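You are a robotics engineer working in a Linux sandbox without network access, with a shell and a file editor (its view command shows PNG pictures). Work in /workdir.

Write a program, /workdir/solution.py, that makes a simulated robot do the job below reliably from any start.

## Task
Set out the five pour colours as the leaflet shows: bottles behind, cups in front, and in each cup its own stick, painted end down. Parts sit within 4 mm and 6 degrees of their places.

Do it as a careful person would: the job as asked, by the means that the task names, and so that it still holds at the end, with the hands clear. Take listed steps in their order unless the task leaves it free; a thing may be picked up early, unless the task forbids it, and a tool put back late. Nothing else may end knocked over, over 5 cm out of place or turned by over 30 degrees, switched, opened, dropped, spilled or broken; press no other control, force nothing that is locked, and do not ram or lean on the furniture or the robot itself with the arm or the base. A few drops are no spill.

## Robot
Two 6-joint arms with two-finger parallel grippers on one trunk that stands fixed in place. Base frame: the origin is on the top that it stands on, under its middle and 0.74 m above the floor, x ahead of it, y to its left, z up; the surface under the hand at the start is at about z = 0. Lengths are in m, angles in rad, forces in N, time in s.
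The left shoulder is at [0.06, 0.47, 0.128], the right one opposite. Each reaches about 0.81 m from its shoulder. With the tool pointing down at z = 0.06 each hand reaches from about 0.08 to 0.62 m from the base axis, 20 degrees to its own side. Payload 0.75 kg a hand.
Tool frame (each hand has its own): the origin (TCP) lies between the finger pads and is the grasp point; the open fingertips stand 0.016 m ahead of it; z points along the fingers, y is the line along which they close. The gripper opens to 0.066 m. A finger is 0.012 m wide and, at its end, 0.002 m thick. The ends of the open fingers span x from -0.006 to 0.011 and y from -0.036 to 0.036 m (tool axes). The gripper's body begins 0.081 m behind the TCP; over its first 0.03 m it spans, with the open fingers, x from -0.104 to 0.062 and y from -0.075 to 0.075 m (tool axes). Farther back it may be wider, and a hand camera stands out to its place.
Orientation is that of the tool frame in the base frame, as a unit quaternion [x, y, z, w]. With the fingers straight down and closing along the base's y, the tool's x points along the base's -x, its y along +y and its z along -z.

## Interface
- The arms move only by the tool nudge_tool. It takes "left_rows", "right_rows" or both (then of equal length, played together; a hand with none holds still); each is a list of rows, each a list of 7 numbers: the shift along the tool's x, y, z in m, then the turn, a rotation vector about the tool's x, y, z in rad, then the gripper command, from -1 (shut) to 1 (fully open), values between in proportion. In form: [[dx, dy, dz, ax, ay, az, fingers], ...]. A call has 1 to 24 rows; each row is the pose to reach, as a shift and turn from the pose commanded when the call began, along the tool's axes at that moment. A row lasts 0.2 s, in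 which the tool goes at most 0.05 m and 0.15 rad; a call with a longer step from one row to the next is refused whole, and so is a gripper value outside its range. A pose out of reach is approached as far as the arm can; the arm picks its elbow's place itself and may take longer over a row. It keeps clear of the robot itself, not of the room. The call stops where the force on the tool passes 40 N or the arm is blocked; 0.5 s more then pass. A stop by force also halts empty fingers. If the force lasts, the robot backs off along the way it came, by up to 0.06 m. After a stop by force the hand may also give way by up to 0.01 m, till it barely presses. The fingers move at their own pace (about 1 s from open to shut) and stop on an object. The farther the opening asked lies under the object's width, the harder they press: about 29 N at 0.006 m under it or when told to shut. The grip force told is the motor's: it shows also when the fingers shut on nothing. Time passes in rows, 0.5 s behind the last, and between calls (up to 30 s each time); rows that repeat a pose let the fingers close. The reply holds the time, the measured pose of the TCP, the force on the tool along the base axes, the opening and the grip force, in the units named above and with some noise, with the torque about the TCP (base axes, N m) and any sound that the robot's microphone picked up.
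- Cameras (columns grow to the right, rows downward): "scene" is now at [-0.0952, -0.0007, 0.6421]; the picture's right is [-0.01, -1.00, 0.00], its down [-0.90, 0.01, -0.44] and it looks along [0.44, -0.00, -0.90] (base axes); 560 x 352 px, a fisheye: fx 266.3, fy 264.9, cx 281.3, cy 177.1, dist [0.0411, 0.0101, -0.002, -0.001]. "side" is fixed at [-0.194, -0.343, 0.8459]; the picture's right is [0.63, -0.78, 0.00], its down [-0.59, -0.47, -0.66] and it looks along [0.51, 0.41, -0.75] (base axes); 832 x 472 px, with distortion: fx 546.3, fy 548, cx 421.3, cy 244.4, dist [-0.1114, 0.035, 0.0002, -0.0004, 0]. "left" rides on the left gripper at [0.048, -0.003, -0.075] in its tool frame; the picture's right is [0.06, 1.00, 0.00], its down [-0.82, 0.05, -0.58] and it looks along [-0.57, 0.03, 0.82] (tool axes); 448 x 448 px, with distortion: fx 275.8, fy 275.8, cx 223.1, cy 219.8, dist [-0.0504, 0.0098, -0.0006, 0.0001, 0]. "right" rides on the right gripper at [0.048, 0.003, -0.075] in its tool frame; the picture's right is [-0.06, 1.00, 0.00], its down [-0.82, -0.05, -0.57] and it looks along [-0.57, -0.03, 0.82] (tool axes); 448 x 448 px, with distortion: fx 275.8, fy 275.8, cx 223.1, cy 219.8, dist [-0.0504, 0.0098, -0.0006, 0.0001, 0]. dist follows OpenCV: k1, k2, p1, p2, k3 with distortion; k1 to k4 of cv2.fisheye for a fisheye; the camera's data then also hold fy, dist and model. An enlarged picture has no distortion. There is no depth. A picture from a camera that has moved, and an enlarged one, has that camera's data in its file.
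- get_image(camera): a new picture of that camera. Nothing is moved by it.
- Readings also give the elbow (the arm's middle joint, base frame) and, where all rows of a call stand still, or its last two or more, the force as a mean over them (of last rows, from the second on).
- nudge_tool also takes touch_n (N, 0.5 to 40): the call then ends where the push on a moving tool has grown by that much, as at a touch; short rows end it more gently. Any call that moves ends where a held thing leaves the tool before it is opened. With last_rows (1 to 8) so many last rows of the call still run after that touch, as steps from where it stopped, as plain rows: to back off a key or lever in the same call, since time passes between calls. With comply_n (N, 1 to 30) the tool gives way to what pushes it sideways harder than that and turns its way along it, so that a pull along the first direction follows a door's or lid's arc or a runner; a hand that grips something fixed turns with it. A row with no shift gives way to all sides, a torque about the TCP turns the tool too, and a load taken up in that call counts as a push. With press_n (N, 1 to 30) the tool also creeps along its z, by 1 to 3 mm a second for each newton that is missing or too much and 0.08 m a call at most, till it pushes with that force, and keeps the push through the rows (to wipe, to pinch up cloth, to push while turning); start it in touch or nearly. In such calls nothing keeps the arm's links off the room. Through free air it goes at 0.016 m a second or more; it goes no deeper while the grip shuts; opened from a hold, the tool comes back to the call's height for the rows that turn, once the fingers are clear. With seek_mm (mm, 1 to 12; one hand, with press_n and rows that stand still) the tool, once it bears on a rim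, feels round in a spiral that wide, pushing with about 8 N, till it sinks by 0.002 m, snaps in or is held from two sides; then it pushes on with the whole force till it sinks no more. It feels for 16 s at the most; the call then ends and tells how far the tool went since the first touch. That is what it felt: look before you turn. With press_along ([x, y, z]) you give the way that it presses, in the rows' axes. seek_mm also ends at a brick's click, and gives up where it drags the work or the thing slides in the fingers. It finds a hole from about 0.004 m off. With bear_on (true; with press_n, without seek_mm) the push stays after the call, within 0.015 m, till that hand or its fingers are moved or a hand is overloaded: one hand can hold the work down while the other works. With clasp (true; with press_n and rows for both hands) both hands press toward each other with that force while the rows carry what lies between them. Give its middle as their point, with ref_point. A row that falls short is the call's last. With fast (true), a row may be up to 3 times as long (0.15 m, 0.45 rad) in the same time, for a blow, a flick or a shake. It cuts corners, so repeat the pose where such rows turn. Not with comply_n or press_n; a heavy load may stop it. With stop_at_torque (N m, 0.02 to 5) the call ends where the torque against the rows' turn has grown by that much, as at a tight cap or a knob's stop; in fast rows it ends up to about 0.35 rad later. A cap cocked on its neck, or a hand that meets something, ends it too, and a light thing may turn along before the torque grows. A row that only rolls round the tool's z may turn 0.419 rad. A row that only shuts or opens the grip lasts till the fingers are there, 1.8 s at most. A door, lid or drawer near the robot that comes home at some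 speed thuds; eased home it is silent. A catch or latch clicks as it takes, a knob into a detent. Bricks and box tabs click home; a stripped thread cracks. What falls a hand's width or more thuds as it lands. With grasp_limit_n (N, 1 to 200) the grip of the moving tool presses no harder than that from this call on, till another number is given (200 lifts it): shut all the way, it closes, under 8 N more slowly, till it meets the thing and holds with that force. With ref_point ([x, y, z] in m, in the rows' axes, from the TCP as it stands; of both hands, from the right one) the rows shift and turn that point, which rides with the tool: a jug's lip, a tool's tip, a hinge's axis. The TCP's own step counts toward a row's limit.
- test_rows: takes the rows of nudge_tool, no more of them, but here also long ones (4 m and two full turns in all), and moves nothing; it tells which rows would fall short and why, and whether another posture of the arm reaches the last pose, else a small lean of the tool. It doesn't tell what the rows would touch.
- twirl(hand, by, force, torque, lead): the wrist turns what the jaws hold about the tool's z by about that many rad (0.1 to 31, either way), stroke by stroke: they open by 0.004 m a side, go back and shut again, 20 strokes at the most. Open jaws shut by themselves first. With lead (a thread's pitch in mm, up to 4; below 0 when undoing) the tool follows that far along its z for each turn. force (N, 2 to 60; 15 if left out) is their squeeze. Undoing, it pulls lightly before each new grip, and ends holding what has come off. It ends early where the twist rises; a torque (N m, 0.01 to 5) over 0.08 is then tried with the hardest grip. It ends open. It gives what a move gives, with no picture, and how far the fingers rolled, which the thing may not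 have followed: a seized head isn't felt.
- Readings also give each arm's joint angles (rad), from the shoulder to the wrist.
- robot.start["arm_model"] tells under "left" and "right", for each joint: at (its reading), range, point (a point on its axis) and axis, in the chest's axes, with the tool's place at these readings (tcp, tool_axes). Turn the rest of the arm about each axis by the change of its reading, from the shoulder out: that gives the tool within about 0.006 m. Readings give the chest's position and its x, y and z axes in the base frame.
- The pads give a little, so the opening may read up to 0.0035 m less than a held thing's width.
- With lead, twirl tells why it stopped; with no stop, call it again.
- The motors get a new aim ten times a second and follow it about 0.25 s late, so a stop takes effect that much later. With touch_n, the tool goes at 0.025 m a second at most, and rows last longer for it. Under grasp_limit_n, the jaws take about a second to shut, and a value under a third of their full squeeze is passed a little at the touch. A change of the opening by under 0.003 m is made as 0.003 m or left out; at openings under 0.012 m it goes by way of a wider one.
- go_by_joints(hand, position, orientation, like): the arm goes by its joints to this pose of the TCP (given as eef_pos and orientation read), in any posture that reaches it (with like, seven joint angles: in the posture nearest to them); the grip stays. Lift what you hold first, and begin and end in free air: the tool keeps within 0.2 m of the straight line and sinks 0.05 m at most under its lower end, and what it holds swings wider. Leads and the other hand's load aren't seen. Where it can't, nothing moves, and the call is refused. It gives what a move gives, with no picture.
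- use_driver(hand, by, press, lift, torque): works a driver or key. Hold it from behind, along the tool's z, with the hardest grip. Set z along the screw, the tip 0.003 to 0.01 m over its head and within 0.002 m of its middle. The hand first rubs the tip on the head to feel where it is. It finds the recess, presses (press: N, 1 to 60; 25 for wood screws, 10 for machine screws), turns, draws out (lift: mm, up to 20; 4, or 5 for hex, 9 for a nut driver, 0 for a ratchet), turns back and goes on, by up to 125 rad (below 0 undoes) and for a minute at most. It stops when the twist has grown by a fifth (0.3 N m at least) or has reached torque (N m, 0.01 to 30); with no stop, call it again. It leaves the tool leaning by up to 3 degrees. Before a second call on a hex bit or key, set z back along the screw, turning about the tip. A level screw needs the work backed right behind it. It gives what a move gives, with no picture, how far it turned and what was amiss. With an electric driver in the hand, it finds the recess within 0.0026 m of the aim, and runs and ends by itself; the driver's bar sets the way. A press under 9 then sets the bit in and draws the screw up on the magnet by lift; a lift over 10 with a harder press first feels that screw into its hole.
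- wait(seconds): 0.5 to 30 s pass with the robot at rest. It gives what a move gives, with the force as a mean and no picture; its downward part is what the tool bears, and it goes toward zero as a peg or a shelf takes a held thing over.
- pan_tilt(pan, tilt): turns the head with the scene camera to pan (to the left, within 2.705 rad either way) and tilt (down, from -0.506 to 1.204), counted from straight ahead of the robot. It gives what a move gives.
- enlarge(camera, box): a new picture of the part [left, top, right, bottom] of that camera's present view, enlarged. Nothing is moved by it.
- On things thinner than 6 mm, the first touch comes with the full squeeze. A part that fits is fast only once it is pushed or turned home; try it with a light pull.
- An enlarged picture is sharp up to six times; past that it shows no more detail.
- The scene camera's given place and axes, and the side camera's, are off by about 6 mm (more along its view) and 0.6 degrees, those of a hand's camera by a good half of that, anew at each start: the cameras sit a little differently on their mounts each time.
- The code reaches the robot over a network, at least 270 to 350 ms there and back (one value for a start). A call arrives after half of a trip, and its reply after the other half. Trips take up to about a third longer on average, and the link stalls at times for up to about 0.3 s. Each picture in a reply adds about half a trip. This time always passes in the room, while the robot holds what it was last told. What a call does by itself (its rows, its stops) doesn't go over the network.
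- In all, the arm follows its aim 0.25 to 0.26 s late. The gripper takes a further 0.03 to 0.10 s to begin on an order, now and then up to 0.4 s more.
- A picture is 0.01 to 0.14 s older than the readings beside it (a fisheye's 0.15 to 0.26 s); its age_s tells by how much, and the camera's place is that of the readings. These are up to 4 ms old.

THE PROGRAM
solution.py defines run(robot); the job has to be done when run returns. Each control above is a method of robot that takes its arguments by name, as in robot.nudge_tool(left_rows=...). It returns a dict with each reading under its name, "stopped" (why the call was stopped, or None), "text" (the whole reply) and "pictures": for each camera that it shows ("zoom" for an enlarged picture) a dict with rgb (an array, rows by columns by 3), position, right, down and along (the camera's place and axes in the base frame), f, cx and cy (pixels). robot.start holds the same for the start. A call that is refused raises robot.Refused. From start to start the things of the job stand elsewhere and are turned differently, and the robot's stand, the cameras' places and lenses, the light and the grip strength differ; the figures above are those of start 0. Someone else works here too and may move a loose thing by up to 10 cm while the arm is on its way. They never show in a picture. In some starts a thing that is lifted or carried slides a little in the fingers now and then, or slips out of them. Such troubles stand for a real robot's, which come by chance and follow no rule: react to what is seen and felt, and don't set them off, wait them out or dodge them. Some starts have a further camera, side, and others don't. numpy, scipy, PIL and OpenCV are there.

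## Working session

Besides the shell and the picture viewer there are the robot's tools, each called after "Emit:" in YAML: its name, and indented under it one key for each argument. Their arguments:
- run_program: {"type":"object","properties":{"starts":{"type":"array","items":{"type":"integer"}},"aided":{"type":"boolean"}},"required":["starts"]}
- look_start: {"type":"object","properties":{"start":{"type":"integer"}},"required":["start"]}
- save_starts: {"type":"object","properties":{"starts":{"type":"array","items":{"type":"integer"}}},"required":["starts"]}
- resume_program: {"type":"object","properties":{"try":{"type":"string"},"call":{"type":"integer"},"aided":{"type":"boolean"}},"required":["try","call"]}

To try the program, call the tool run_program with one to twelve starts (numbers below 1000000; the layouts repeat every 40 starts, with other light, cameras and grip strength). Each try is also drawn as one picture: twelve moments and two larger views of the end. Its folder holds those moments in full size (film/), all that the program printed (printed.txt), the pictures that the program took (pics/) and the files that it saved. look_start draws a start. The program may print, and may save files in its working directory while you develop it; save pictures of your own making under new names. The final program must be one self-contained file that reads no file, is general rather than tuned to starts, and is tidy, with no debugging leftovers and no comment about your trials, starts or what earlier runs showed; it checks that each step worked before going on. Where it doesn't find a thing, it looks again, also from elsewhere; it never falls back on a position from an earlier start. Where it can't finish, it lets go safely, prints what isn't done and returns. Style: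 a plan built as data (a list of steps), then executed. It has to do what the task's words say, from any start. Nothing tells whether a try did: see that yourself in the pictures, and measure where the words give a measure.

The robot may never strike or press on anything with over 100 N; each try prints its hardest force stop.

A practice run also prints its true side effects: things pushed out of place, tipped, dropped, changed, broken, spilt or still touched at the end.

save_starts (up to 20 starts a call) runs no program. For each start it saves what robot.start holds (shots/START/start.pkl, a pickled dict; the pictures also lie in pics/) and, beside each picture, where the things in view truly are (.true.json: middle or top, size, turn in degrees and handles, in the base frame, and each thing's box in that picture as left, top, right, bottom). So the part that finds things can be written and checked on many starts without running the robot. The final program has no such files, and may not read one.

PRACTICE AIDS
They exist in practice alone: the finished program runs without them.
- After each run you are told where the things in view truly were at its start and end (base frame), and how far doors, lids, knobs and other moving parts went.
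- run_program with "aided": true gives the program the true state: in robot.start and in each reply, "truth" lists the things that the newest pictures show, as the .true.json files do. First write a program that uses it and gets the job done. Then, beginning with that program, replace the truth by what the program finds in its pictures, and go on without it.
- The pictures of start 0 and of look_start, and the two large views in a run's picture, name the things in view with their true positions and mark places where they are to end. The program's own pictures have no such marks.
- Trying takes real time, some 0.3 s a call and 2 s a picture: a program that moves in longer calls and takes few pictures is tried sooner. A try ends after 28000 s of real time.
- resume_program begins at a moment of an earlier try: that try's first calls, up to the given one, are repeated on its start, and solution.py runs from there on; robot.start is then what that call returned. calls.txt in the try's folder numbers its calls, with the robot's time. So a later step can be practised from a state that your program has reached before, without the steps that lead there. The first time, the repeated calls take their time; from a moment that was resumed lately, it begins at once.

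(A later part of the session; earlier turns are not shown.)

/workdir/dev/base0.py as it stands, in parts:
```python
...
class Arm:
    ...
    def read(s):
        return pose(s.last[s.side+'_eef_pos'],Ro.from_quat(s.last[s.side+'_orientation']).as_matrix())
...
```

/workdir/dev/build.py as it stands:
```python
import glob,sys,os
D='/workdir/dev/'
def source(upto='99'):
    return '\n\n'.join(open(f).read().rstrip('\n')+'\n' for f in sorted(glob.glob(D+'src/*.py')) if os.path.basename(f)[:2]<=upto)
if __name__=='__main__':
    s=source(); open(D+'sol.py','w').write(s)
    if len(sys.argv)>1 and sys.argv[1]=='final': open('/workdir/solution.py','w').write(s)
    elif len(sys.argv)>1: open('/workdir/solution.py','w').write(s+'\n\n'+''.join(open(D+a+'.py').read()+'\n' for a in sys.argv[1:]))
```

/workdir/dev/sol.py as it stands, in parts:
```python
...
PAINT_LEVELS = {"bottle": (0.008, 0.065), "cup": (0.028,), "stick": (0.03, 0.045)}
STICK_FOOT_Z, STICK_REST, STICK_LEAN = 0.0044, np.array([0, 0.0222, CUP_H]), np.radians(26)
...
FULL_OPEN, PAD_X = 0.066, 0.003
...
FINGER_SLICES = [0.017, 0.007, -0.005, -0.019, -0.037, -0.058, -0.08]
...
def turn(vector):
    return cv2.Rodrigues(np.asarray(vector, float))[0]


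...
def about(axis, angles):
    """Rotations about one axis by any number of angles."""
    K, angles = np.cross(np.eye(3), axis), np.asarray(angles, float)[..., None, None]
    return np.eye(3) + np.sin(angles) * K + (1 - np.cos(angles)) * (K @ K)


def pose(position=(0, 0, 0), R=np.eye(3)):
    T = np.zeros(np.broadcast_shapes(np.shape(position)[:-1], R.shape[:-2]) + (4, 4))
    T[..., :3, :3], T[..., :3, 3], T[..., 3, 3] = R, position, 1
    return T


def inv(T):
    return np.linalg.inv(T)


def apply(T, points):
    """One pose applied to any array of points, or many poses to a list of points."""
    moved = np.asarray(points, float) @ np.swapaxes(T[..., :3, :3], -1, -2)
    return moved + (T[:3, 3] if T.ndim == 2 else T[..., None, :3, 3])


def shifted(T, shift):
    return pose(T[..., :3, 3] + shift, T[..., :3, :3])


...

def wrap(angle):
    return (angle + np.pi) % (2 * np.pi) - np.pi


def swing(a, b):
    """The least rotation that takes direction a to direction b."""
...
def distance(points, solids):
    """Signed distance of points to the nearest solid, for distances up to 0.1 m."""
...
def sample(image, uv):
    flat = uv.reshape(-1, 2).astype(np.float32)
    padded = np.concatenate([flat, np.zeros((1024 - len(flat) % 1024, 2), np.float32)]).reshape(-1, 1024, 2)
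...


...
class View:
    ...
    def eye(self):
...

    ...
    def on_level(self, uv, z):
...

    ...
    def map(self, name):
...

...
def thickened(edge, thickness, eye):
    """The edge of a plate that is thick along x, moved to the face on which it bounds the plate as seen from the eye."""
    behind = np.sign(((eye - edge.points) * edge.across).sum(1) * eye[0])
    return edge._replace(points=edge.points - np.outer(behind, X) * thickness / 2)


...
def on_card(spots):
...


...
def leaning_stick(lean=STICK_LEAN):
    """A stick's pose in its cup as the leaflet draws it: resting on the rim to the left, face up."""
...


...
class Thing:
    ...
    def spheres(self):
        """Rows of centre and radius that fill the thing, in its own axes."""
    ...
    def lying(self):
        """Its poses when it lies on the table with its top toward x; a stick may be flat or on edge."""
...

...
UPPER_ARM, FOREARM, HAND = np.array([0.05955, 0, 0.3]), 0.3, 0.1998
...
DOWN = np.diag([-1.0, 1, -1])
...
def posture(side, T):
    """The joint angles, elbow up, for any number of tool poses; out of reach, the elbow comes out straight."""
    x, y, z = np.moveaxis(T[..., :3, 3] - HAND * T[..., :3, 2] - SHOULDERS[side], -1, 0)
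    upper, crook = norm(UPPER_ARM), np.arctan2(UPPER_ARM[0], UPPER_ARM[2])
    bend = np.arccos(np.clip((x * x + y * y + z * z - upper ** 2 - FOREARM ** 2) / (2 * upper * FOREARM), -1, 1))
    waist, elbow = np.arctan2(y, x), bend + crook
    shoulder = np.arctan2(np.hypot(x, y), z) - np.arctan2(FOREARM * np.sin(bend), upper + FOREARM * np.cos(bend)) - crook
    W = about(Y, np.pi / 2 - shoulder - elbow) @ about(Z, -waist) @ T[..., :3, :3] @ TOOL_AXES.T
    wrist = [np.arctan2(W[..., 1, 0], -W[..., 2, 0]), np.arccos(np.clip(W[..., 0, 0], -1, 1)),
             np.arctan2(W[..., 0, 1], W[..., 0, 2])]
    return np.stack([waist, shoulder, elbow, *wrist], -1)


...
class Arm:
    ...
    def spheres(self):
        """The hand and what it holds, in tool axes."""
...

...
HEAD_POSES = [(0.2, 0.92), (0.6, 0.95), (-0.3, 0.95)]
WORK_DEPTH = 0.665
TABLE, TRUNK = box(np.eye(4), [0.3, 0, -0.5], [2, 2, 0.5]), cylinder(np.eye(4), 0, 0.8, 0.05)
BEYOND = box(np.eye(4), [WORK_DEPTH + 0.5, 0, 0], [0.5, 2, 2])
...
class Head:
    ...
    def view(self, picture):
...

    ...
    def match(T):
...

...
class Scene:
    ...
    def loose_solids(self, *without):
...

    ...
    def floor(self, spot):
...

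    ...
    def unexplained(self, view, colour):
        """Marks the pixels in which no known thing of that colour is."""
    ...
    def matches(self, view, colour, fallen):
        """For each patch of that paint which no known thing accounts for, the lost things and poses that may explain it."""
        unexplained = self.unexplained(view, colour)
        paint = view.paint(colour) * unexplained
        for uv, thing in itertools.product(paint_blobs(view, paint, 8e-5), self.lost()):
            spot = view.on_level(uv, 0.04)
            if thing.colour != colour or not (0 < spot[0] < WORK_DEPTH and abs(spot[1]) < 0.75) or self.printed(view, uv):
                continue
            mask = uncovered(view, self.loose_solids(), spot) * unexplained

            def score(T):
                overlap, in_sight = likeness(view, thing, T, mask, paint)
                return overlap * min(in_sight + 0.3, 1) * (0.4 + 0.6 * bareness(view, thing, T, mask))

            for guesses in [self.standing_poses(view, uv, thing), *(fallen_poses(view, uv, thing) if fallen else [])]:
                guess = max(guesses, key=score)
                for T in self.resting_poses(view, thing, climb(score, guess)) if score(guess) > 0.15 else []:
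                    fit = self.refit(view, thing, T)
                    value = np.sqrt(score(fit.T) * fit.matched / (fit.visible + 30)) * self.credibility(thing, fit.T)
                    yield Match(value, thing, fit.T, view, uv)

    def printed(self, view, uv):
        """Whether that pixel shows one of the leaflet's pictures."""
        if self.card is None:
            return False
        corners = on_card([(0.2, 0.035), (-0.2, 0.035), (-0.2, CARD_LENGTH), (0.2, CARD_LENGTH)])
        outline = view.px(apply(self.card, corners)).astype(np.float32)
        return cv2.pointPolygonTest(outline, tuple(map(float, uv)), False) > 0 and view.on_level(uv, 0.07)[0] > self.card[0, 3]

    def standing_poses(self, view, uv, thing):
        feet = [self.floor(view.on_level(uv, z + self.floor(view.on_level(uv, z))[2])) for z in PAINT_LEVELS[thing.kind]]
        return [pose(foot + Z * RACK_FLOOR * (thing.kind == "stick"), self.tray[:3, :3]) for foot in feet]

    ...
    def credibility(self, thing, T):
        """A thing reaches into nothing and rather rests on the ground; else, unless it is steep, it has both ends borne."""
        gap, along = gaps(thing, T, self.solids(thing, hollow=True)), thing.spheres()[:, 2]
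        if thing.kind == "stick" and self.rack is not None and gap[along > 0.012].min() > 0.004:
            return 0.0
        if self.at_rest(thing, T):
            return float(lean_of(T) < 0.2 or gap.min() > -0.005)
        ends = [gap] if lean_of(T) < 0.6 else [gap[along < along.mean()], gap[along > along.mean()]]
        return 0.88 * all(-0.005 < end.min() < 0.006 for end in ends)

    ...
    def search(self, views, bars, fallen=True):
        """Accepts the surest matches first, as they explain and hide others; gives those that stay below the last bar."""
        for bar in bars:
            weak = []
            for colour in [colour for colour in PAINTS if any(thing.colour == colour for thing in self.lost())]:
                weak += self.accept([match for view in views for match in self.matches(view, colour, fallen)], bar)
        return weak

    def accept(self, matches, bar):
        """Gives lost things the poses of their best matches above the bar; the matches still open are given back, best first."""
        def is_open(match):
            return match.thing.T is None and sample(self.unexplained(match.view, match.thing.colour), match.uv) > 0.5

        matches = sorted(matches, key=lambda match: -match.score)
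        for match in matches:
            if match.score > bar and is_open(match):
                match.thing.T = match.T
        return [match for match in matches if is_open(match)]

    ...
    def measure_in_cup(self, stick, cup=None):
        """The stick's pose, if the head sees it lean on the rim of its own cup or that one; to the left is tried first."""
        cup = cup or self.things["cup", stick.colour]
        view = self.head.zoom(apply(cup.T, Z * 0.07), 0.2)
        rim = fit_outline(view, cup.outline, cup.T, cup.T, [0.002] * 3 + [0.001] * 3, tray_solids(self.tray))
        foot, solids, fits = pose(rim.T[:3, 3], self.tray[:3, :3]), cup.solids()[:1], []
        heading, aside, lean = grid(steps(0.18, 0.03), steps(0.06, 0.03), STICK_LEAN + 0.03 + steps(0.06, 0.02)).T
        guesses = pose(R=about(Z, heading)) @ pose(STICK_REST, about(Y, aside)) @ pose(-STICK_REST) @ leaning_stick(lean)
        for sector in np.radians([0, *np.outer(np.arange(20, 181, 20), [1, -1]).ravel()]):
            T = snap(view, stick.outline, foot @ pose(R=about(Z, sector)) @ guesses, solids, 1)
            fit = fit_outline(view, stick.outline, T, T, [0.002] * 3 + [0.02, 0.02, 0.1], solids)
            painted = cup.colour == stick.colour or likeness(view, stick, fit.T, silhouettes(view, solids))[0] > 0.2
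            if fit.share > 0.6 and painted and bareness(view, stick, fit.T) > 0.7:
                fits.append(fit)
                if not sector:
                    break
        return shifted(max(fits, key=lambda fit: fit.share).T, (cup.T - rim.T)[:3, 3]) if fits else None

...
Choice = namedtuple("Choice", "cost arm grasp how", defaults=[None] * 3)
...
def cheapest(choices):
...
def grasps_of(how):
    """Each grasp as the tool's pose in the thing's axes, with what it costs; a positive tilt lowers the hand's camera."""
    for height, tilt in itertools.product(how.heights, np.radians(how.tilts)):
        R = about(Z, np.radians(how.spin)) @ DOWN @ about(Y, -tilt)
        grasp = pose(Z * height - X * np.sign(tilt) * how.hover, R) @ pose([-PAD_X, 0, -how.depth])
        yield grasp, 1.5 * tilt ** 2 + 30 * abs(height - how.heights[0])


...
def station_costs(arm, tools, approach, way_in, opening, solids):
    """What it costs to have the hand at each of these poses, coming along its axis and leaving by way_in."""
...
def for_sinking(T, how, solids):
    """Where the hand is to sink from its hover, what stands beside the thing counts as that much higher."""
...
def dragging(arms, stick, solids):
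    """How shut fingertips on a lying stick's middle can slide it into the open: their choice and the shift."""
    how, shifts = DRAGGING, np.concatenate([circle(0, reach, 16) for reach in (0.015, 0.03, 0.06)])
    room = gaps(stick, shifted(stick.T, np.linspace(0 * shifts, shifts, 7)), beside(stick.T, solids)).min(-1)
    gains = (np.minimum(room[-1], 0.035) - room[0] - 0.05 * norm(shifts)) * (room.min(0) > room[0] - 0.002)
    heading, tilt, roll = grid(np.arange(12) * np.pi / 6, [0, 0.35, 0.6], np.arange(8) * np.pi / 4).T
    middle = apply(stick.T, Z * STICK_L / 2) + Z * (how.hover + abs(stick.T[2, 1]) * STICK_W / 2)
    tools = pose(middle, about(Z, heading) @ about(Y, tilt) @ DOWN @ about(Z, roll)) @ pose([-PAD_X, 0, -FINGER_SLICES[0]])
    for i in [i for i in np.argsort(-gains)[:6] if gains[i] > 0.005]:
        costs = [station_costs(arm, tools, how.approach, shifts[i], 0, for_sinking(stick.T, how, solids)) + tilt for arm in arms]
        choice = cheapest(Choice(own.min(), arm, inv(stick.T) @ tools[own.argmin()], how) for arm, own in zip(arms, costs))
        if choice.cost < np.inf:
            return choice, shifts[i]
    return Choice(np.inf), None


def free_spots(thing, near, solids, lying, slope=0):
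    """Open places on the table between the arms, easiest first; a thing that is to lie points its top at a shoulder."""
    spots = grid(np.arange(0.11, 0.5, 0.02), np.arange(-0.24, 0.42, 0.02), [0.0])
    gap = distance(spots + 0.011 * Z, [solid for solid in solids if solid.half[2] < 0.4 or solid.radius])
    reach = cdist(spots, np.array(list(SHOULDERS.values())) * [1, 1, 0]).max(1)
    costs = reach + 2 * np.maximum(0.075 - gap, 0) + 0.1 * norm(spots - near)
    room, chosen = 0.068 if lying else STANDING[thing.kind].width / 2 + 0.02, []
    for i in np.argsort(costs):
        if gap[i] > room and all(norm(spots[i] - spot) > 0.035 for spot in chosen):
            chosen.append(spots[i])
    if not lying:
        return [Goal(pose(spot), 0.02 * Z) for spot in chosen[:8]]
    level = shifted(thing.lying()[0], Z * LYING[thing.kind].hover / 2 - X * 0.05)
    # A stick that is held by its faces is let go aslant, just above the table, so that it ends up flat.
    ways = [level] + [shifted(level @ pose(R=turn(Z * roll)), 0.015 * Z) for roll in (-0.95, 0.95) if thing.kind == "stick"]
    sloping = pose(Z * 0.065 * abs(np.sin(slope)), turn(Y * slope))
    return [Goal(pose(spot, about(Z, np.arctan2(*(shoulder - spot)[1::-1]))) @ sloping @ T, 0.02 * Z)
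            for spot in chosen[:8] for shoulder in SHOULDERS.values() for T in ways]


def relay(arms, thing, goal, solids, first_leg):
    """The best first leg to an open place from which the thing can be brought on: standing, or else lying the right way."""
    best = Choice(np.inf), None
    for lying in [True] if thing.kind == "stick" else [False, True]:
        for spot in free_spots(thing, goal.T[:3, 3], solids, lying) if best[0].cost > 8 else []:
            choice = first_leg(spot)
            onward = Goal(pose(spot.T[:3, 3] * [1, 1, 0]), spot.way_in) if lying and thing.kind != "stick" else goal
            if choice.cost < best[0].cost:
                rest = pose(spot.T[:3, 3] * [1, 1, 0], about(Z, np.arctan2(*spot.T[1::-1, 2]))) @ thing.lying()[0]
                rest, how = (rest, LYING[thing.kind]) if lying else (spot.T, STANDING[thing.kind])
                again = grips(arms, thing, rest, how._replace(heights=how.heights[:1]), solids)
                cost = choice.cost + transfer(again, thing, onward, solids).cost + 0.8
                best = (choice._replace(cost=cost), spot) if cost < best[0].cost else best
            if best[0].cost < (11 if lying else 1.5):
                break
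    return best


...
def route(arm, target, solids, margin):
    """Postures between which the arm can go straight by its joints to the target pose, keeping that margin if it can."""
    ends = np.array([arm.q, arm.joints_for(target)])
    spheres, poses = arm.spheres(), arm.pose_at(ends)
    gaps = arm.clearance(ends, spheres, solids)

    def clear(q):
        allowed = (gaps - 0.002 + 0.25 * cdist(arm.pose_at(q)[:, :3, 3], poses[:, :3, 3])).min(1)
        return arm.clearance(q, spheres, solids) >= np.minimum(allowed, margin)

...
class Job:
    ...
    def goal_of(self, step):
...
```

```bash
cd /workdir/dev; cat src/80_job.py
```

```text
# ---------------------------------------------------------------- the job

Step = namedtuple("Step", "kind colour column")
SETBACKS, ROUNDS = 5, 4
LOOKOUTS = [(0.1, -0.2, 0), (0.22, -0.2, 0), (-0.1, -0.2, 0), (0, -0.5, 0),
            (0.1, 0.1, 0), (0.22, 0.1, 0), (-0.08, 0.05, 0), (0.1, 0.4, 0)]


def make_plan(scene):
    """Bottles, then cups, then sticks, each in an order that keeps the hands clear of those set out before."""
    plan = [Step("bottle", scene.order[column], column) for column in (2, 3, 1, 4, 0)]
    plan += [Step("cup", scene.order[column], column) for column in (4, 3, 2, 1, 0)]
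    sticks = [Step("stick", colour, column) for column, colour in enumerate(scene.order)]
    places = {step: scene.things[step[:2]].T for step in sticks}
    sticks.sort(key=lambda step: 0 if places[step] is None else places[step][1, 3])
    return plan + sticks[-1:] + sticks[:-1]


class Job:
    def __init__(self, robot):
        self.robot = robot
        self.arms = [Arm(robot, side) for side in SHOULDERS]
        self.head = Head(robot)
        self.scene = Scene(self.head)
        self.sought = []

    def other(self, arm):
        return self.arms[1 - self.arms.index(arm)]

    def holder(self, thing):
        return next((arm for arm in self.arms if arm.load is thing), None)

    def obstacles(self, arm):
        other = self.other(arm)
        return self.scene.solids() + other.solids() + (other.load.solids(other.T @ other.hold) if other.load else [])

    def arm_solids(self):
        return [solid for arm in self.arms for solid in arm.solids()]

    def goal_of(self, step):
        tray, socket = self.scene.tray, socket_centre("bottle" if step.kind == "bottle" else "cup", step.column)
        if step.kind != "stick":
            return Goal(tray @ pose(socket), Z * (RINGS[step.kind].top - BOARD_TOP + 0.008))
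        if self.is_done(step._replace(kind="cup")):
            socket[:2] = apply(inv(tray), self.scene.things["cup", step.colour].T[:3, 3])[:2]
        return Goal(tray @ pose(socket + [0, -0.002, 0.0015]) @ leaning_stick(), tray[:3, :3] @ [0, 0.012, 0.075])

    # ---- getting about

    def travel(self, arm, T, margin=0.022):
        stops = route(arm, T, self.obstacles(arm), margin)
        arm.follow(np.concatenate([np.r_[joint_line(a, b, 0.03), [b]] for a, b in zip(stops, stops[1:])]))
        if norm(arm.miss(T)) > 0.015:
            raise Trouble(f"the {arm.side} arm has not got to where it was sent")

    def park(self, *arms):
        for arm in arms:
            T = pose(SHOULDERS[arm.side] * [0, 1.1, 0] + [0.25, 0, 0.28], DOWN)
            if norm(arm.miss(T)) > 0.05:
                self.travel(arm, T, 0.035)

    def prepare(self):
        self.park(*self.arms)
        if self.scene.order is None:
            self.scene.survey()
        for arm in self.arms:
            if len(arm.sightings) < 3:
                self.calibrate(arm)
                self.park(arm)
        if self.scene.lost():
            self.locate()
        self.scene.place_rack()
        return True

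    def calibrate(self, arm):
        mounted = arm.find_fingers(arm.look())
        columns = apply(self.scene.tray, np.outer(steps(2, 1) * -PITCH, Y))
        for T in viewpoints(arm, columns, [0.15, 0.55], self.obstacles(arm), 9):
            self.travel(arm, T, 0.05)
            view = arm.look()
            mounted = mounted or arm.find_fingers(view)
            arm.learn(view, self.scene.tray, self.scene.loose_solids())
            if mounted and len(arm.sightings) >= 5:
                return
        if len(arm.sightings) < 3:
            raise Trouble(f"the {arm.side} hand's camera does not find the tray")

    # ---- looking

    def look_at_load(self, arm, view=None):
        """Finds again how the thing sits between the fingers; gives None if it is out of sight, else whether it is there."""
        thing, T = arm.load, arm.T
        if thing.kind == "stick":
            # A stick is edge-on to the hand's camera, so the head looks at it.
            view = self.head.zoom(apply(T @ arm.hold, Z * STICK_L / 2), 0.1)
            fit, least, enough = stick_in_hand(view, thing, T, centred(arm.hold), self.arm_solids()), 36, 0.6
        else:
            hands = gripper_solids(T, arm.width)[:-1]
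            fit, least, enough = vessel_in_hand(view or arm.look(), thing, T, centred(arm.hold), hands), 24, 0.35
        if fit.visible < least:
            return None
        if fit.share > enough:
            arm.hold = inv(T) @ fit.T
        return fit.share > enough

    def find_hold(self, arm):
        """As look_at_load; but a stick that the head does not see is turned toward it for that and brought back."""
        seen, here = self.look_at_load(arm), arm.T
        if not seen and arm.load.kind == "stick":
            for T in itertools.islice(showings(arm, self.head.wide.eye, self.obstacles(arm)), 0, 21, 20):
                self.travel(arm, T)
                seen = self.look_at_load(arm)
                if seen:
                    break
            self.travel(arm, here)
        return seen

    def check_hold(self, arm):
        if self.find_hold(arm) is False:
            raise Trouble(f"{arm.load} has shifted in the hand")

    def review(self):
        moved = self.scene.review(self.arm_solids())
        if moved:
            raise Trouble(f"{moved[0]} is not where it was")

    def look_down(self, spot):
        """A picture of that spot from above, by the nearer hand that can take one; or none."""
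        for arm in sorted(self.arms, key=lambda arm: norm(spot - SHOULDERS[arm.side])):
            arm.opening = FULL_OPEN
            for T in viewpoints(arm, [spot], [-0.27, 0.1, 0.45], self.scene.solids(), 1):
                self.park(self.other(arm))
                self.travel(arm, T, 0.04)
                return [arm.look()]
        return []

    def locate(self):
        """Looks for what is lost: with the head, then from above where the head saw something like it, then all over."""
        scene, hints = self.scene, []
        self.park(*self.arms)
        for pan, tilt in HEAD_POSES:
            if scene.lost():
                self.head.face(pan, tilt)
                hints = scene.accept(hints + scene.search(scene.sweep(), [SURE]), SURE)
                scene.search_cups()
        self.head.face(*HEAD_POSES[0])
        best = {match.thing: match.view.on_level(match.uv, 0.02) for match in hints[::-1]}
        try:
            for spot in [*best.values(), *apply(scene.tray, LOOKOUTS)]:
                if scene.lost():
                    hints += scene.search(self.look_down(spot), [SURE])
        finally:
            scene.accept(hints, LIKELY)
            self.sought = scene.lost()
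        self.park(*self.arms)

    # ---- skills

    def approach(self, arm, T, choice):
        arm.opening = choice.how.take
        self.travel(arm, T @ choice.grasp @ pose(-Z * choice.how.approach))

    def take(self, arm, thing, T, choice):
        """From the pose before it, closes in on the thing that is at T and shuts the fingers on it."""
        how, tool = choice.how, T @ choice.grasp
        arm.glide(tool @ pose(-Z * how.approach * 0.8), tool)
        arm.settle(tool, tool[:3, 2], 0.002)
        if norm(arm.miss(tool)) > 0.007:
            raise Trouble(f"the {arm.side} hand does not get to {thing}")
        if how.hover:
            arm.bear(T[:3, 0] * np.sign(T[:3, 0] @ tool[:3, 2]))
        arm.set_fingers(0, grasp_limit_n=how.squeeze)
        if arm.empty:
            thing.T = None
        if arm.empty or abs(arm.width - how.width) > 0.007:
            raise Trouble(f"the fingers shut to {arm.width:.3f} m, which is not {thing}")
        arm.load, arm.hold, arm.how, thing.T = thing, centred(inv(arm.T) @ T), how, None

    def pick(self, thing, choice):
        arm = choice.arm
        self.park(self.other(arm))
        self.approach(arm, thing.T, choice)
        self.review()
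        if thing.kind != "stick" or choice.how is LYING["stick"]:
            view = arm.look()
            thing.T = self.scene.measure(view, thing, thing.T, 0.012)
            if thing.T is None:
                self.scene.search([view], [SURE])
                raise Trouble(f"{thing} is not where it was")
        lift = lift_of(thing, thing.T)
        self.take(arm, thing, thing.T, choice)
        arm.glide(shifted(arm.T, lift))
        self.check_hold(arm)

    def release(self, arm):
        arm.load = None
        arm.set_fingers(max(arm.how.leave, min(arm.width + 0.016, FULL_OPEN)))
        arm.glide(arm.T @ pose(-Z * arm.how.approach))

    def leave(self, arm):
        """Lets go, and looks where a thing that stands has come to rest; one that lies may roll, and counts as lost."""
        thing, T = arm.load, arm.T @ arm.hold
        self.release(arm)
        if lean_of(T) > 0.65:
            return
        if thing.kind != "stick":
            upright = pose(self.scene.floor(T[:3, 3]), swing(T[:3, 2], Z) @ T[:3, :3])
            thing.T = self.scene.measure(arm.look(), thing, upright, 0.004)
        elif self.scene.things["cup", thing.colour].T is not None:
            self.park(*self.arms)
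            thing.T = self.scene.measure_in_cup(thing)

    def lower(self, arm, poses):
        """Takes the load down through these poses; tells whether it got to the last without bearing on something."""
        for T in poses:
            arm.glide(T)
            if arm.miss(T, arm.hold[:3, 3])[2] < -0.006:
                return False
        return True

    def place(self, arm, goal, grasp):
        """Sets the thing down at the goal; grasp tells from which side."""
        thing, target = arm.load, goal.T @ grasp @ arm.hold
        self.travel(arm, shifted(target @ inv(arm.hold), goal.way_in + 0.01 * Z))
        if thing.kind == "stick":
            self.check_hold(arm)
        for attempt in range(4):
            view = arm.look()
            if self.look_at_load(arm, view) is False and thing.kind != "stick":
                raise Trouble(f"{thing} has shifted in the hand")
            arm.learn(view, self.scene.tray, self.scene.loose_solids() + thing.solids(arm.T @ arm.hold))
            T, foot = target @ inv(arm.hold), arm.hold[:3, 3]
            above = shifted(T, goal.way_in)
            if attempt and norm(arm.miss(above, foot)) < 0.004:
                break
            arm.glide(above)
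        arm.settle(above, goal.way_in, 0.0018, foot)
        if not self.lower(arm, [shifted(T, goal.way_in / 2), T]) and lean_of(goal.T) < 0.8:
            raise Trouble(f"{thing} does not go down")
        if thing.kind == "stick":
            arm.settle(T, goal.way_in, 0.0013, foot)
        self.leave(arm)

    def put_aside(self, arm):
        """Frees the hand by lowering what it holds onto an open part of the table until it bears."""
        ways = [(False, 0)] * (arm.load.kind != "stick") + [(True, slope) for slope in (0, 0.3, -0.3, 0.7, -0.7, -1.3)]
        for spot in (spot for way in ways for spot in free_spots(arm.load, arm.T[:3, 3], self.scene.solids(), *way)):
            choice = self.leaving(arm, spot._replace(way_in=0.05 * Z))
            if choice.cost < np.inf:
                poses = shifted(spot.T @ choice.grasp, np.outer(np.linspace(0.05, 0, 6), Z))
                self.travel(arm, poses[0])
                self.lower(arm, poses[1:])
                return self.leave(arm)
        raise Trouble(f"there is no open place to put {arm.load} down")

    def drag(self, thing):
        """Slides a stick that lies close to something into the open; tells whether it has moved."""
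        start = thing.T
        if thing.kind != "stick" or lean_of(start) < 1.4:
            return False
        choice, shift = dragging(self.arms, thing, self.scene.solids(thing))
        if choice.cost == np.inf:
            return False
        arm, tool = choice.arm, start @ choice.grasp
        self.park(self.other(arm))
        self.approach(arm, start, choice)
        thing.T = None
        arm.glide(tool)
        arm.settle(tool, Z, 0.002)
        arm.bear(-Z)
        arm.bear(-Z, shift)
        arm.glide(shifted(tool, shift), shifted(tool, shift) @ pose(-Z * choice.how.approach))
        self.locate()
        return thing.T is None or norm((thing.T - start)[:3, 3]) > 0.005

    def hand_over(self, giver, place, choice):
        taker, stick = choice.arm, giver.load
        self.travel(giver, place @ inv(giver.hold))
        self.check_hold(giver)
        T = giver.T @ giver.hold
        self.approach(taker, T, choice)
        self.take(taker, stick, T, choice)
        self.release(giver)
        self.park(giver)
        self.check_hold(taker)

    # ---- deciding

    def fetch(self, thing, goal):
        if thing.kind == "stick":
            self.park(*self.arms)
        self.review()
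        if thing.kind == "stick" and not self.scene.in_cup(thing):
            T = self.scene.measure(self.head.zoom(apply(thing.T, Z * 0.05), 0.12), thing, thing.T, 0.005)
            thing.T = thing.T if T is None else T
        solids, how = self.scene.solids(thing), handling(thing, thing.T)
        choices = grips(self.arms, thing, thing.T, how, solids)
        choice = transfer(choices, thing, goal, solids)
        if choice.cost > FAIR_COST[thing.kind]:
            if how is STANDING["stick"]:
                giving = cheapest(grips(self.arms[1:], thing, thing.T, GIVING, solids))
                other = giving._replace(cost=giving.cost + 0.8)
            else:
                other, _ = relay(self.arms, thing, goal, solids, lambda spot: transfer(choices, thing, spot, solids))
            choice = cheapest([choice, other])
        choice = choice if choice.cost < np.inf else cheapest(choices)
        cramped = choice.cost == np.inf or lean_of(thing.T) > 0.8 and choices[0].cost > CRAMPED_COST
        if cramped and (self.drag(thing) or self.make_room(thing)):
            return
        if choice.cost == np.inf:
            thing.T = None
            raise Trouble(f"no hand can get at {thing}")
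        self.pick(thing, choice)

    def make_room(self, thing):
        """Sets aside one of the bottles or empty cups that keep the hands from the thing; tells whether that may help."""
        scene, middle = self.scene, apply(thing.T, 0.05 * Z)
        filled = [stick.colour for stick in scene.things.values() if stick.T is not None and scene.in_cup(stick)]
        others = [other for other in scene.things.values() if other is not thing and other.T is not None
                  and (other.kind == "bottle" or other.kind == "cup" and other.colour not in filled)]
        others.sort(key=lambda other: norm(other.T[:3, 3] - middle))

        def is_free(solids):
            return cheapest(grips(self.arms, thing, thing.T, handling(thing, thing.T), solids)).cost < CRAMPED_COST

        for count, other in enumerate(others[:4], 1):
            rest, solids = scene.solids(thing, *others[:count]), scene.solids(other)
            if is_free(rest):
                choices = grips(self.arms, other, other.T, handling(other, other.T), solids)
                for spot in free_spots(other, middle, solids + [cylinder(pose(middle), -0.05, 0.05, 0.12)], False):
                    choice = transfer(choices, other, spot, solids)
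                    if choice.cost < 8 and is_free(rest + other.solids(spot.T)):
                        self.pick(other, choice)
                        self.place(choice.arm, spot, self.leaving(choice.arm, spot).grasp)
                        return True
                break
        return False

    def leaving(self, arm, goal):
        return station(arm, arm.load.kind, goal, inv(arm.hold), arm.how.leave, self.obstacles(arm))

    def deliver(self, arm, goal):
        """Sets the load down at the goal or, where that is too hard, passes it on."""
        self.park(self.other(arm))
        thing, choice, solids = arm.load, self.leaving(arm, goal), self.scene.solids()
        if thing.kind == "stick" and choice.cost > FAIR_COST["stick"]:
            taking, place = meeting(arm, arm.hold, self.other(arm), goal, solids)
            if taking.cost < choice.cost:
                return self.hand_over(arm, place, taking)
        if choice.cost > FAIR_COST[thing.kind]:
            aside, spot = relay(self.arms, thing, goal, solids, lambda spot: self.leaving(arm, spot))
            if aside.cost < choice.cost:
                choice, goal = aside, spot
        if choice.cost < np.inf:
            self.place(arm, goal, choice.grasp)
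        else:
            self.put_aside(arm)

    def is_done(self, step):
        T, goal = self.scene.things[step[:2]].T, self.goal_of(step).T
        if T is None:
            return False
        shift, lean = (0.01, 0.2) if step.kind == "stick" else (0.005, 0.1)
        return norm(apply(T, 0.05 * Z) - apply(goal, 0.05 * Z)) < shift and norm(T[:3, 2] - goal[:3, 2]) < lean

    def is_ready(self, step):
        """Whether a stick's cup is in its place, or nothing else is in the place of a bottle or cup."""
        if step.kind == "stick":
            return self.is_done(step._replace(kind="cup"))
        thing = self.scene.things[step[:2]]
        return distance(apply(self.goal_of(step).T, thing.spheres()[:, :3]), self.scene.loose_solids(thing)).min() > 0.002

    def advance(self, step):
        """Does the next thing that the step needs; tells whether the step is done, or has to wait for another."""
        thing, goal, ready = self.scene.things[step[:2]], self.goal_of(step), self.is_ready(step)
        loaded = [arm for arm in self.arms if arm.load]
        if self.holder(thing) and ready:
            self.deliver(self.holder(thing), goal)
        elif loaded:
            self.put_aside(loaded[0])
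            return not ready
        elif thing.T is None or set(self.scene.lost()) - set(self.sought):
            self.locate()
            if thing.T is None:
                raise Trouble(f"{thing} is not found")
        elif ready or lean_of(thing.T) > 0.8:
            self.fetch(thing, goal)
        else:
            return True
        return self.is_done(step)

    # ---- setbacks

    def recover(self):
        """Finds out what the hands still hold, and draws them back from whatever they are near."""
        reply = self.robot.wait(seconds=1.5)
        for arm in self.arms:
            arm.note(reply)
            arm.mishaps.append(arm.q)
            try:
                if arm.load and not arm.empty:
                    self.secure(arm)
                    continue
                arm.load = None
                if arm.opening == 0:
                    arm.set_fingers(min(arm.width + 0.025, FULL_OPEN))
                if arm.T[2, 3] < 0.17:
                    arm.glide(arm.T @ pose(-0.05 * Z))
            except (Trouble, self.robot.Refused) as trouble:
                print(f"While drawing back: {trouble}")

    def secure(self, arm):
        """Leaves the load where it is if it stands; else lifts it clear, and puts it aside if the hold is not seen."""
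        stick, seen = arm.load.kind == "stick", self.look_at_load(arm)
        T = arm.T @ arm.hold
        height = T[2, 3] - self.scene.floor(T[:3, 3])[2]
        if seen and not stick and height < 0.004 and lean_of(T) < 0.15:
            return self.leave(arm)
        rise = (0.08 if stick else 0.04) - height
        if rise > 0.005:
            arm.glide(shifted(arm.T, min(rise, 0.045) * Z))
        if not seen and self.find_hold(arm) is False:
            self.put_aside(arm)

    def persist(self, what, action):
        """Repeats the action till it tells that it is finished, recovering from a few setbacks on the way."""
        setbacks = 0
        for _ in range(4 * SETBACKS):
            try:
                if action():
                    return True
            except (Trouble, self.robot.Refused) as trouble:
                print(f"{what}: {trouble}")
                self.recover()
                setbacks += 1
                if setbacks == SETBACKS:
                    break
        return False

    def carry_out(self, step):
        if not self.is_done(step) and self.is_ready(step):
            self.persist(f"{step.colour} {step.kind}", lambda: self.advance(step))

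    def inspect(self):
        """Empties the hands, clears them away and looks the whole table over."""
        for arm in self.arms:
            if arm.load:
                self.put_aside(arm)
        self.park(*self.arms)
        self.scene.review(self.arm_solids())
        for thing in self.scene.things.values():
            if thing.T is not None and self.scene.in_cup(thing):
                thing.T = self.scene.measure_in_cup(thing)
        return True


def run(robot):
    job = Job(robot)
    if not job.persist("getting ready", job.prepare):
        print("Not done: nothing has been set out.")
        return
    plan = make_plan(job.scene)
    for attempt in range(ROUNDS):
        for step in plan:
            # Sticks would be in the way of bottles and cups, so those that are missing get a second try first.
            missing = any(other.kind != "stick" and not job.is_done(other) for other in plan)
            if attempt or step.kind != "stick" or not missing:
                job.carry_out(step)
        job.persist("looking over", job.inspect)
        undone = [step for step in plan if not job.is_done(step)]
        if not undone:
            break
    for step in undone:
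        print(f"Not done: the {step.colour} {step.kind} is not in its place.")
```

```bash
cd /workdir/dev; python3 build.py; cat > lint.py <<'EOF'
import ast,sys,re,collections
src=open('/workdir/dev/sol.py').read()
tree=ast.parse(src)
loads=collections.Counter()
for n in ast.walk(tree):
    if isinstance(n,ast.Name) and isinstance(n.ctx,ast.Load): loads[n.id]+=1
    if isinstance(n,ast.Attribute) and isinstance(n.ctx,ast.Load): loads['.'+n.attr]+=1
for n in tree.body:
    if isinstance(n,(ast.FunctionDef,ast.ClassDef)):
        if not loads[n.name]: print('unused top',n.name)
        if isinstance(n,ast.ClassDef):
            for m in n.body:
                if isinstance(m,ast.FunctionDef) and not m.name.startswith('__') and not loads['.'+m.name]: print('unused method',n.name,m.name)
    elif isinstance(n,ast.Assign):
        for t in ast.walk(n.targets[0]):
            if isinstance(t,ast.Name) and not loads[t.id]: print('unused const',t.id)
    elif isinstance(n,(ast.Import,ast.ImportFrom)):
        for a in n.names:
            if not loads[(a.asname or a.name)]: print('unused import',a.name)
for n in ast.walk(tree):
    if isinstance(n,ast.Attribute) and isinstance(n.ctx,ast.Store) and not loads['.'+n.attr]: print('attr never read',n.attr,n.lineno)
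    if isinstance(n,ast.FunctionDef):
        st={x.id for x in ast.walk(n) if isinstance(x,ast.Name) and isinstance(x.ctx,ast.Store)}|{a.arg for a in n.args.args}
        ld={x.id for x in ast.walk(n) if isinstance(x,ast.Name) and isinstance(x.ctx,ast.Load)}
        for v in st-ld:
            if not v.startswith('_') and v!='self': print('unused local',n.name,v)
for i,l in enumerate(src.split('\n'),1):
    if len(l)>120: print(i,len(l),l.strip()[:70])
EOF
python3 lint.py
```

```text
unused top wrap
unused top run
345 121 """The edge of a plate that is thick along x, moved to the face on whi
674 121 shoulder = np.arctan2(np.hypot(x, y), z) - np.arctan2(FOREARM * np.sin
1155 124 """For each patch of that paint which no known thing accounts for, the
1160 122 if thing.colour != colour or not (0 < spot[0] < WORK_DEPTH and abs(spo
1181 127 return cv2.pointPolygonTest(outline, tuple(map(float, uv)), False) > 0
1184 121 feet = [self.floor(view.on_level(uv, z + self.floor(view.on_level(uv, 
1198 124 """A thing reaches into nothing and rather rests on the ground; else, 
1214 122 """Accepts the surest matches first, as they explain and hide others; 
1222 129 """Gives lost things the poses of their best matches above the bar; th
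1270 123 """The stick's pose, if the head sees it lean on the rim of its own cu
1276 121 guesses = pose(R=about(Z, heading)) @ pose(STICK_REST, about(Y, aside)
1351 122 """Each grasp as the tool's pose in the thing's axes, with what it cos
1437 123 tools = pose(middle, about(Z, heading) @ about(Y, tilt) @ DOWN @ about
1439 129 costs = [station_costs(arm, tools, how.approach, shifts[i], 0, for_sin
1440 123 choice = cheapest(Choice(own.min(), arm, inv(stick.T) @ tools[own.argm
1460 124 ways = [level] + [shifted(level @ pose(R=turn(Z * roll)), 0.015 * Z) f
1467 124 """The best first leg to an open place from which the thing can be bro
1507 121 """Postures between which the arm can go straight by its joints to the
1660 125 """Finds again how the thing sits between the fingers; gives None if i
1707 121 """Looks for what is lost: with the head, then from above where the he
1885 122 """Sets aside one of the bottles or empty cups that keep the hands fro
1940 122 return distance(apply(self.goal_of(step).T, thing.spheres()[:, :3]), s
```

```bash
cd /workdir/dev; cp -r src src_026; (timeout 560 python3 sim.py 0 4 1 2>&1 | tail -12)
```

```text
0 0.00 undone [] t 29 route 20 max 4.0 way 41.6 top 0.17 34 ['hand:vios', 'hand:gols']
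1 0.00 undone [] t 26 route 20 max 7.1 way 39.9 top 0.18 34 ['hand:vios']
2 -0.10 undone [] t 36 route 27 max 6.2 way 42.6 top 0.22 34 ['hand:vios', 'hand:cops']
3 0.00 undone [] t 35 route 26 max 5.1 way 42.7 top 0.17 34 ['hand:vios']
Counter({'stops3': 85, 'stops2': 55, 'stops4': 43, 'stops5': 11})
```

```bash
cd /workdir/dev; cat > ed1.py <<'EOF'
def sub(f,a,b):
    p='/workdir/dev/src/'+f; s=open(p).read()
    assert s.count(a)==1,(f,a,s.count(a))
    open(p,'w').write(s.replace(a,b))
sub('10_base.py','''def wrap(angle):
    return (angle + np.pi) % (2 * np.pi) - np.pi


''','')
sub('20_view.py','"""The edge of a plate that is thick along x, moved to the face on which it bounds the plate as seen from the eye."""',
 '"""The edge of a plate that is thick along x, moved to the face on which the eye sees it bound the plate."""')
sub('40_kinematics.py','''    waist, elbow = np.arctan2(y, x), bend + crook
    shoulder = np.arctan2(np.hypot(x, y), z) - np.arctan2(FOREARM * np.sin(bend), upper + FOREARM * np.cos(bend)) - crook
''','''    to_wrist = np.arctan2(FOREARM * np.sin(bend), upper + FOREARM * np.cos(bend))
    waist, shoulder, elbow = np.arctan2(y, x), np.arctan2(np.hypot(x, y), z) - to_wrist - crook, bend + crook
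''')
f='60_finding.py'
sub(f,'"""For each patch of that paint which no known thing accounts for, the lost things and poses that may explain it."""',
 '"""The lost things and poses that may explain the patches of that paint which no known thing accounts for."""')
sub(f,'''            if thing.colour != colour or not (0 < spot[0] < WORK_DEPTH and abs(spot[1]) < 0.75) or self.printed(view, uv):
''','''            on_table = 0 < spot[0] < WORK_DEPTH and abs(spot[1]) < WORK_HALF
            if thing.colour != colour or not on_table or self.printed(view, uv):
''')
sub(f,'WORK_DEPTH = 0.665\n','WORK_DEPTH, WORK_HALF = 0.665, 0.75\n')
sub(f,'''        if self.card is None:
            return False
        corners = on_card([(0.2''','''        if self.card is None or view.on_level(uv, 0.07)[0] <= self.card[0, 3]:
            return False
        corners = on_card([(0.2''')
sub(f,'''tuple(map(float, uv)), False) > 0 and view.on_level(uv, 0.07)[0] > self.card[0, 3]''','''tuple(map(float, uv)), False) > 0''')
sub(f,'''        feet = [self.floor(view.on_level(uv, z + self.floor(view.on_level(uv, z))[2])) for z in PAINT_LEVELS[thing.kind]]
''','''        levels = [z + self.floor(view.on_level(uv, z))[2] for z in PAINT_LEVELS[thing.kind]]
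        feet = [self.floor(view.on_level(uv, z)) for z in levels]
''')
sub(f,'"""A thing reaches into nothing and rather rests on the ground; else, unless it is steep, it has both ends borne."""',
 '"""A thing reaches into nothing, and most likely rests on the ground; else it has to be propped up."""')
sub(f,'"""Accepts the surest matches first, as they explain and hide others; gives those that stay below the last bar."""',
 '"""Accepts the surest matches first, as they explain and hide others; gives those below the last bar."""')
sub(f,'''        """Gives lost things the poses of their best matches above the bar; the matches still open are given back, best first."""
        def is_open(match):
            return match.thing.T is None and sample(self.unexplained(match.view, match.thing.colour), match.uv) > 0.5
''','''        """Lost things take the poses of their best matches above the bar; gives the open matches, best first."""
        def is_open(match):
            return match.thing.T is None and sample(self.unexplained(match.view, match.thing.colour), match.uv) > 0.5
''')
sub(f,'''"""The stick's pose, if the head sees it lean on the rim of its own cup or that one; to the left is tried first."""''',
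 '''"""The stick's pose, if the head sees it lean on the rim of that cup or its own; the left is tried first."""''')
sub(f,'''        guesses = pose(R=about(Z, heading)) @ pose(STICK_REST, about(Y, aside)) @ pose(-STICK_REST) @ leaning_stick(lean)
''','''        tipped = pose(STICK_REST, about(Y, aside)) @ pose(-STICK_REST)
        guesses = pose(R=about(Z, heading)) @ tipped @ leaning_stick(lean)
''')
f='70_planning.py'
sub(f,'''"""Each grasp as the tool's pose in the thing's axes, with what it costs; a positive tilt lowers the hand's camera."""''',
 '''"""Each grasp as the tool's pose in the thing's axes, with its cost; a positive tilt lowers the hand's camera."""''')
sub(f,'''    tools = pose(middle, about(Z, heading) @ about(Y, tilt) @ DOWN @ about(Z, roll)) @ pose([-PAD_X, 0, -FINGER_SLICES[0]])
    for i in [i for i in np.argsort(-gains)[:6] if gains[i] > 0.005]:
        costs = [station_costs(arm, tools, how.approach, shifts[i], 0, for_sinking(stick.T, how, solids)) + tilt for arm in arms]
        choice = cheapest(Choice(own.min(), arm, inv(stick.T) @ tools[own.argmin()], how) for arm, own in zip(arms, costs))
        if choice.cost < np.inf:
''','''    tips = pose(middle, about(Z, heading) @ about(Y, tilt) @ DOWN @ about(Z, roll))
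    tools, solids = tips @ pose([-PAD_X, 0, -FINGER_SLICES[0]]), for_sinking(stick.T, how, solids)
    for i in [i for i in np.argsort(-gains)[:6] if gains[i] > 0.005]:
        choice = Choice(np.inf)
        for arm in arms:
            costs = station_costs(arm, tools, how.approach, shifts[i], how.take, solids) + tilt
            choice = cheapest([choice, Choice(costs.min(), arm, inv(stick.T) @ tools[costs.argmin()], how)])
        if choice.cost < np.inf:
''')
sub(f,'''    ways = [level] + [shifted(level @ pose(R=turn(Z * roll)), 0.015 * Z) for roll in (-0.95, 0.95) if thing.kind == "stick"]
''','''    rolls = (-0.95, 0.95) if thing.kind == "stick" else ()
    ways = [level] + [shifted(level @ pose(R=turn(Z * roll)), 0.015 * Z) for roll in rolls]
''')
sub(f,'"""The best first leg to an open place from which the thing can be brought on: standing, or else lying the right way."""',
 '"""The best first leg to an open place from which the thing can be brought on: standing, or else lying."""')
sub(f,'"""Postures between which the arm can go straight by its joints to the target pose, keeping that margin if it can."""',
 '"""Postures between which the arm goes straight by its joints to the target, keeping that margin if it can."""')
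f='80_job.py'
sub(f,'"""Finds again how the thing sits between the fingers; gives None if it is out of sight, else whether it is there."""',
 '"""Finds again how the thing sits in the fingers; gives None if it is hidden, else whether it is there."""')
sub(f,'"""Looks for what is lost: with the head, then from above where the head saw something like it, then all over."""',
 '"""Looks for what is lost: with the head, then from above where the head saw the like of it, then all over."""')
sub(f,'"""Sets aside one of the bottles or empty cups that keep the hands from the thing; tells whether that may help."""',
 '"""Sets aside a bottle or empty cup that keeps the hands from the thing; tells whether it has done so."""')
sub(f,'''        return distance(apply(self.goal_of(step).T, thing.spheres()[:, :3]), self.scene.loose_solids(thing)).min() > 0.002
''','''        body = apply(self.goal_of(step).T, thing.spheres()[:, :3])
        return distance(body, self.scene.loose_solids(thing)).min() > 0.002
''')
EOF
python3 ed1.py; python3 build.py; python3 lint.py; grep -n "wrap" *.py | grep -v "^sol.py\|^ed1" | head -5; cat dbg.py | head -80
```

```text
unused top run
chaos.py:20:wrap_method(Job, '__init__', after=lambda _, s, r: _chaos_setup(s, r))
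dbg.py:60:def wrap_method(cls, name, before=None, after=None):
dbg.py:70:wrap_method(Arm, 'glide', after=lambda r, s, *T, **k: say('      glide', s.side[0], offset(s.T, T[-1]) * 1e3, 'F', force(s), 'w %.1f' % (s.width * 1e3)))
dbg.py:71:wrap_method(Arm, 'settle', after=lambda r, s, T, *a, **k: say('      settle', s.side[0], offset(s.T, T) * 1e3, 'F', force(s), 'w %.1f' % (s.width * 1e3)))
dbg.py:72:wrap_method(Arm, 'bear', after=lambda r, s, *a: say('      bear', s.side[0], apply(s.T, [PAD_X, 0, 0.017]) * 1e3, 'F', force(s)))
# ---- development recorder
import pickle, time, traceback, os, sys
np.set_printoptions(precision=1, suppress=True, linewidth=200)
LOG = open('log.txt', 'w'); REC = []; DEV = dict(calls=0, pic=0, truth={}, job=None, clock=0, t0=time.time())
def say(*a):
    print('%d/%.0fs' % (DEV['calls'], DEV['clock']), *a, file=LOG, flush=True)
class Spy:
    def __init__(s, r):
        s.r = r; s.start = dict(r.start); s.Refused = r.Refused
        if r.start.get('clock', 0) > 1:
            s.start = dict(r.wait(seconds=0.5)); s.start['pictures'] = {c: r.get_image(camera=c)['pictures'][c] for c in ('left', 'right')}
        s.take(s.start)
    def take(s, reply):
        DEV['clock'] = reply.get('clock', DEV['clock'])
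        t = reply.get('truth')
        if t is not None:
            t = t['things'] if isinstance(t, dict) and 'things' in t else t
            for x in t:
                n = x['name']; c = [c for c in PAINTS if c in n.split()]; k = [k for k in ('bottle', 'cup', 'stick') if k in n]
                DEV['truth'][(k[0], c[0]) if c else n] = dict(x, call=DEV['calls'])
            DEV.setdefault('first', dict(DEV['truth']))
    def __getattr__(s, name):
        def call(**k):
            DEV['calls'] += 1
            try: reply = DEV['chaos'](s.r, k) if name == 'nudge_tool' and 'chaos' in DEV else getattr(s.r, name)(**k)
            except s.r.Refused as e:
                say('REFUSED', name, e); raise
            s.take(reply)
            for p in reply.get('pictures', {}).values(): p['call'] = DEV['calls']; DEV['last'] = p
            if reply.get('stopped') or 'out of reach' in reply.get('text', '') or 'sound' in reply.get('text', '').lower() or 'heard' in reply.get('text', '').lower(): say('REPLY', name, 'STOPPED', reply.get('stopped'), [l for l in reply['text'].split('\n') if not l.startswith(('left_', 'right_', 'chest', 'head', 'clock'))][:6].__repr__()[:500])
            DEV['reply'] = reply
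            return reply
        return call
def to_mine():
    f = DEV.get('first', {}).get(('stick', 'teal'))
    if f is None or DEV['job'].scene.tray is None: return None
    return DEV['job'].scene.tray @ inv(pose([0.2965, 0.15 + round((f['centre'][1] - 0.037) / 0.05) * 0.05, 0]))
def versus(thing, T):
    t = DEV['truth'].get((thing.kind, thing.colour)); C = to_mine()
    if t is None or C is None or T is None: return ''
    h = dict(bottle=.052, cup=.035, stick=.057)[thing.kind]
    return 'err %s tilt %.1f/%s%s' % ((apply(T, Z * h) - apply(C, t['centre'])) * 1e3, np.degrees(lean_of(T)), t['tilt'], '' if t['call'] == DEV['calls'] else ' (old %d)' % t['call'])
_vinit = View.__init__
def vinit(s, picture, *a, **k):
    _vinit(s, picture, *a, **k); s.picture = picture
View.__init__ = vinit
_fit = fit_outline
def fit_outline(view, outline, T, frame, spread, solids=(), reaches=(3, 2, 1.5)):
    f = _fit(view, outline, T, frame, spread, solids, reaches)
    who = getattr(outline, '__self__', None); name = outline.__name__ if who is None else who.kind + '_' + who.colour
    im = cv2.resize(np.asarray(view.picture['rgb'])[:, :, ::-1], None, fx=2, fy=2, interpolation=cv2.INTER_CUBIC).copy()
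    for TT, col in ((T, (0, 0, 255)), (f.T, (0, 255, 0))):
        for u in project_outline(view, outline, TT, solids)[1]: cv2.circle(im, (int(u[0] * 2 + 1), int(u[1] * 2 + 1)), 1, col, -1)
    os.makedirs('fits', exist_ok=True); cv2.imwrite('fits/%03d_%s.jpg' % (view.picture.get('call', 0), name), im, [1, 85])
    say('   fit', name, f.matched, '%.2f' % f.share, 'moved', offset(T, f.T) * 1e3, versus(who, f.T) if who else '')
    return f
def keep(kind, view, **k):
    REC.append(dict(kind=kind, picture=view.picture, T=view.T.copy(), white=view.white, truth={a: dict(b) for a, b in DEV['truth'].items()}, C=to_mine(), tray=DEV['job'].scene.tray,
                    things={a: b.T for a, b in DEV['job'].scene.things.items()}, rack=DEV['job'].scene.rack, card=DEV['job'].scene.card, **k))
def wrap_method(cls, name, before=None, after=None):
    f = getattr(cls, name, None)
    if f is None: return
    def g(s, *a, **k):
        if before: before(s, *a, **k)
        r = f(s, *a, **k)
        if after: after(r, s, *a, **k)
        return r
    setattr(cls, name, g)
def force(a): return np.array(DEV['reply'].get(a.side + '_ft_force', [0, 0, 0]))
wrap_method(Arm, 'glide', after=lambda r, s, *T, **k: say('      glide', s.side[0], offset(s.T, T[-1]) * 1e3, 'F', force(s), 'w %.1f' % (s.width * 1e3)))
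wrap_method(Arm, 'settle', after=lambda r, s, T, *a, **k: say('      settle', s.side[0], offset(s.T, T) * 1e3, 'F', force(s), 'w %.1f' % (s.width * 1e3)))
wrap_method(Arm, 'bear', after=lambda r, s, *a: say('      bear', s.side[0], apply(s.T, [PAD_X, 0, 0.017]) * 1e3, 'F', force(s)))
wrap_method(Scene, 'measure_in_cup', after=lambda r, s, t, c=None: (r is not None or c is None) and say('   INCUP', t, c, None if r is None else (r[:3, 3] - (c or s.things['cup', t.colour]).T[:3, 3]) * 1e3, versus(t, r), DEV['truth'].get(('stick', t.colour), {}).get('yaw')))
wrap_method(Arm, 'set_fingers', after=lambda r, s, *a, **k: say('   fingers', s.side, '%.1f' % (s.width * 1e3), DEV['reply'].get(s.side + '_grip_force'), force(s)))
def _lb(s, view, *a): DEV['before'] = s.T; keep('learn', view, side=s.side, q=s.q, mount=s.mount, tool=s.T)
wrap_method(Arm, 'learn', _lb, lambda r, s, *a: say('   learn', s.side, r, offset(DEV['before'], s.T) * 1e3, (s.faults * 1e3).round().astype(int).tolist()))
def _look(r, s):
    keep('look', r, side=s.side, q=s.q, mount=s.mount, tool=s.T, load=s.load and (s.load.kind, s.load.colour), hold=s.hold, width=s.width, reading=s.reading)
wrap_method(Arm, 'look', after=_look)
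wrap_method(Head, 'zoom', after=lambda r, s, *a: keep('zoom', r, arms=[dict(T=x.T, q=x.q, load=x.load and (x.load.kind, x.load.colour), hold=x.hold, width=x.width) for x in DEV['job'].arms]))
```

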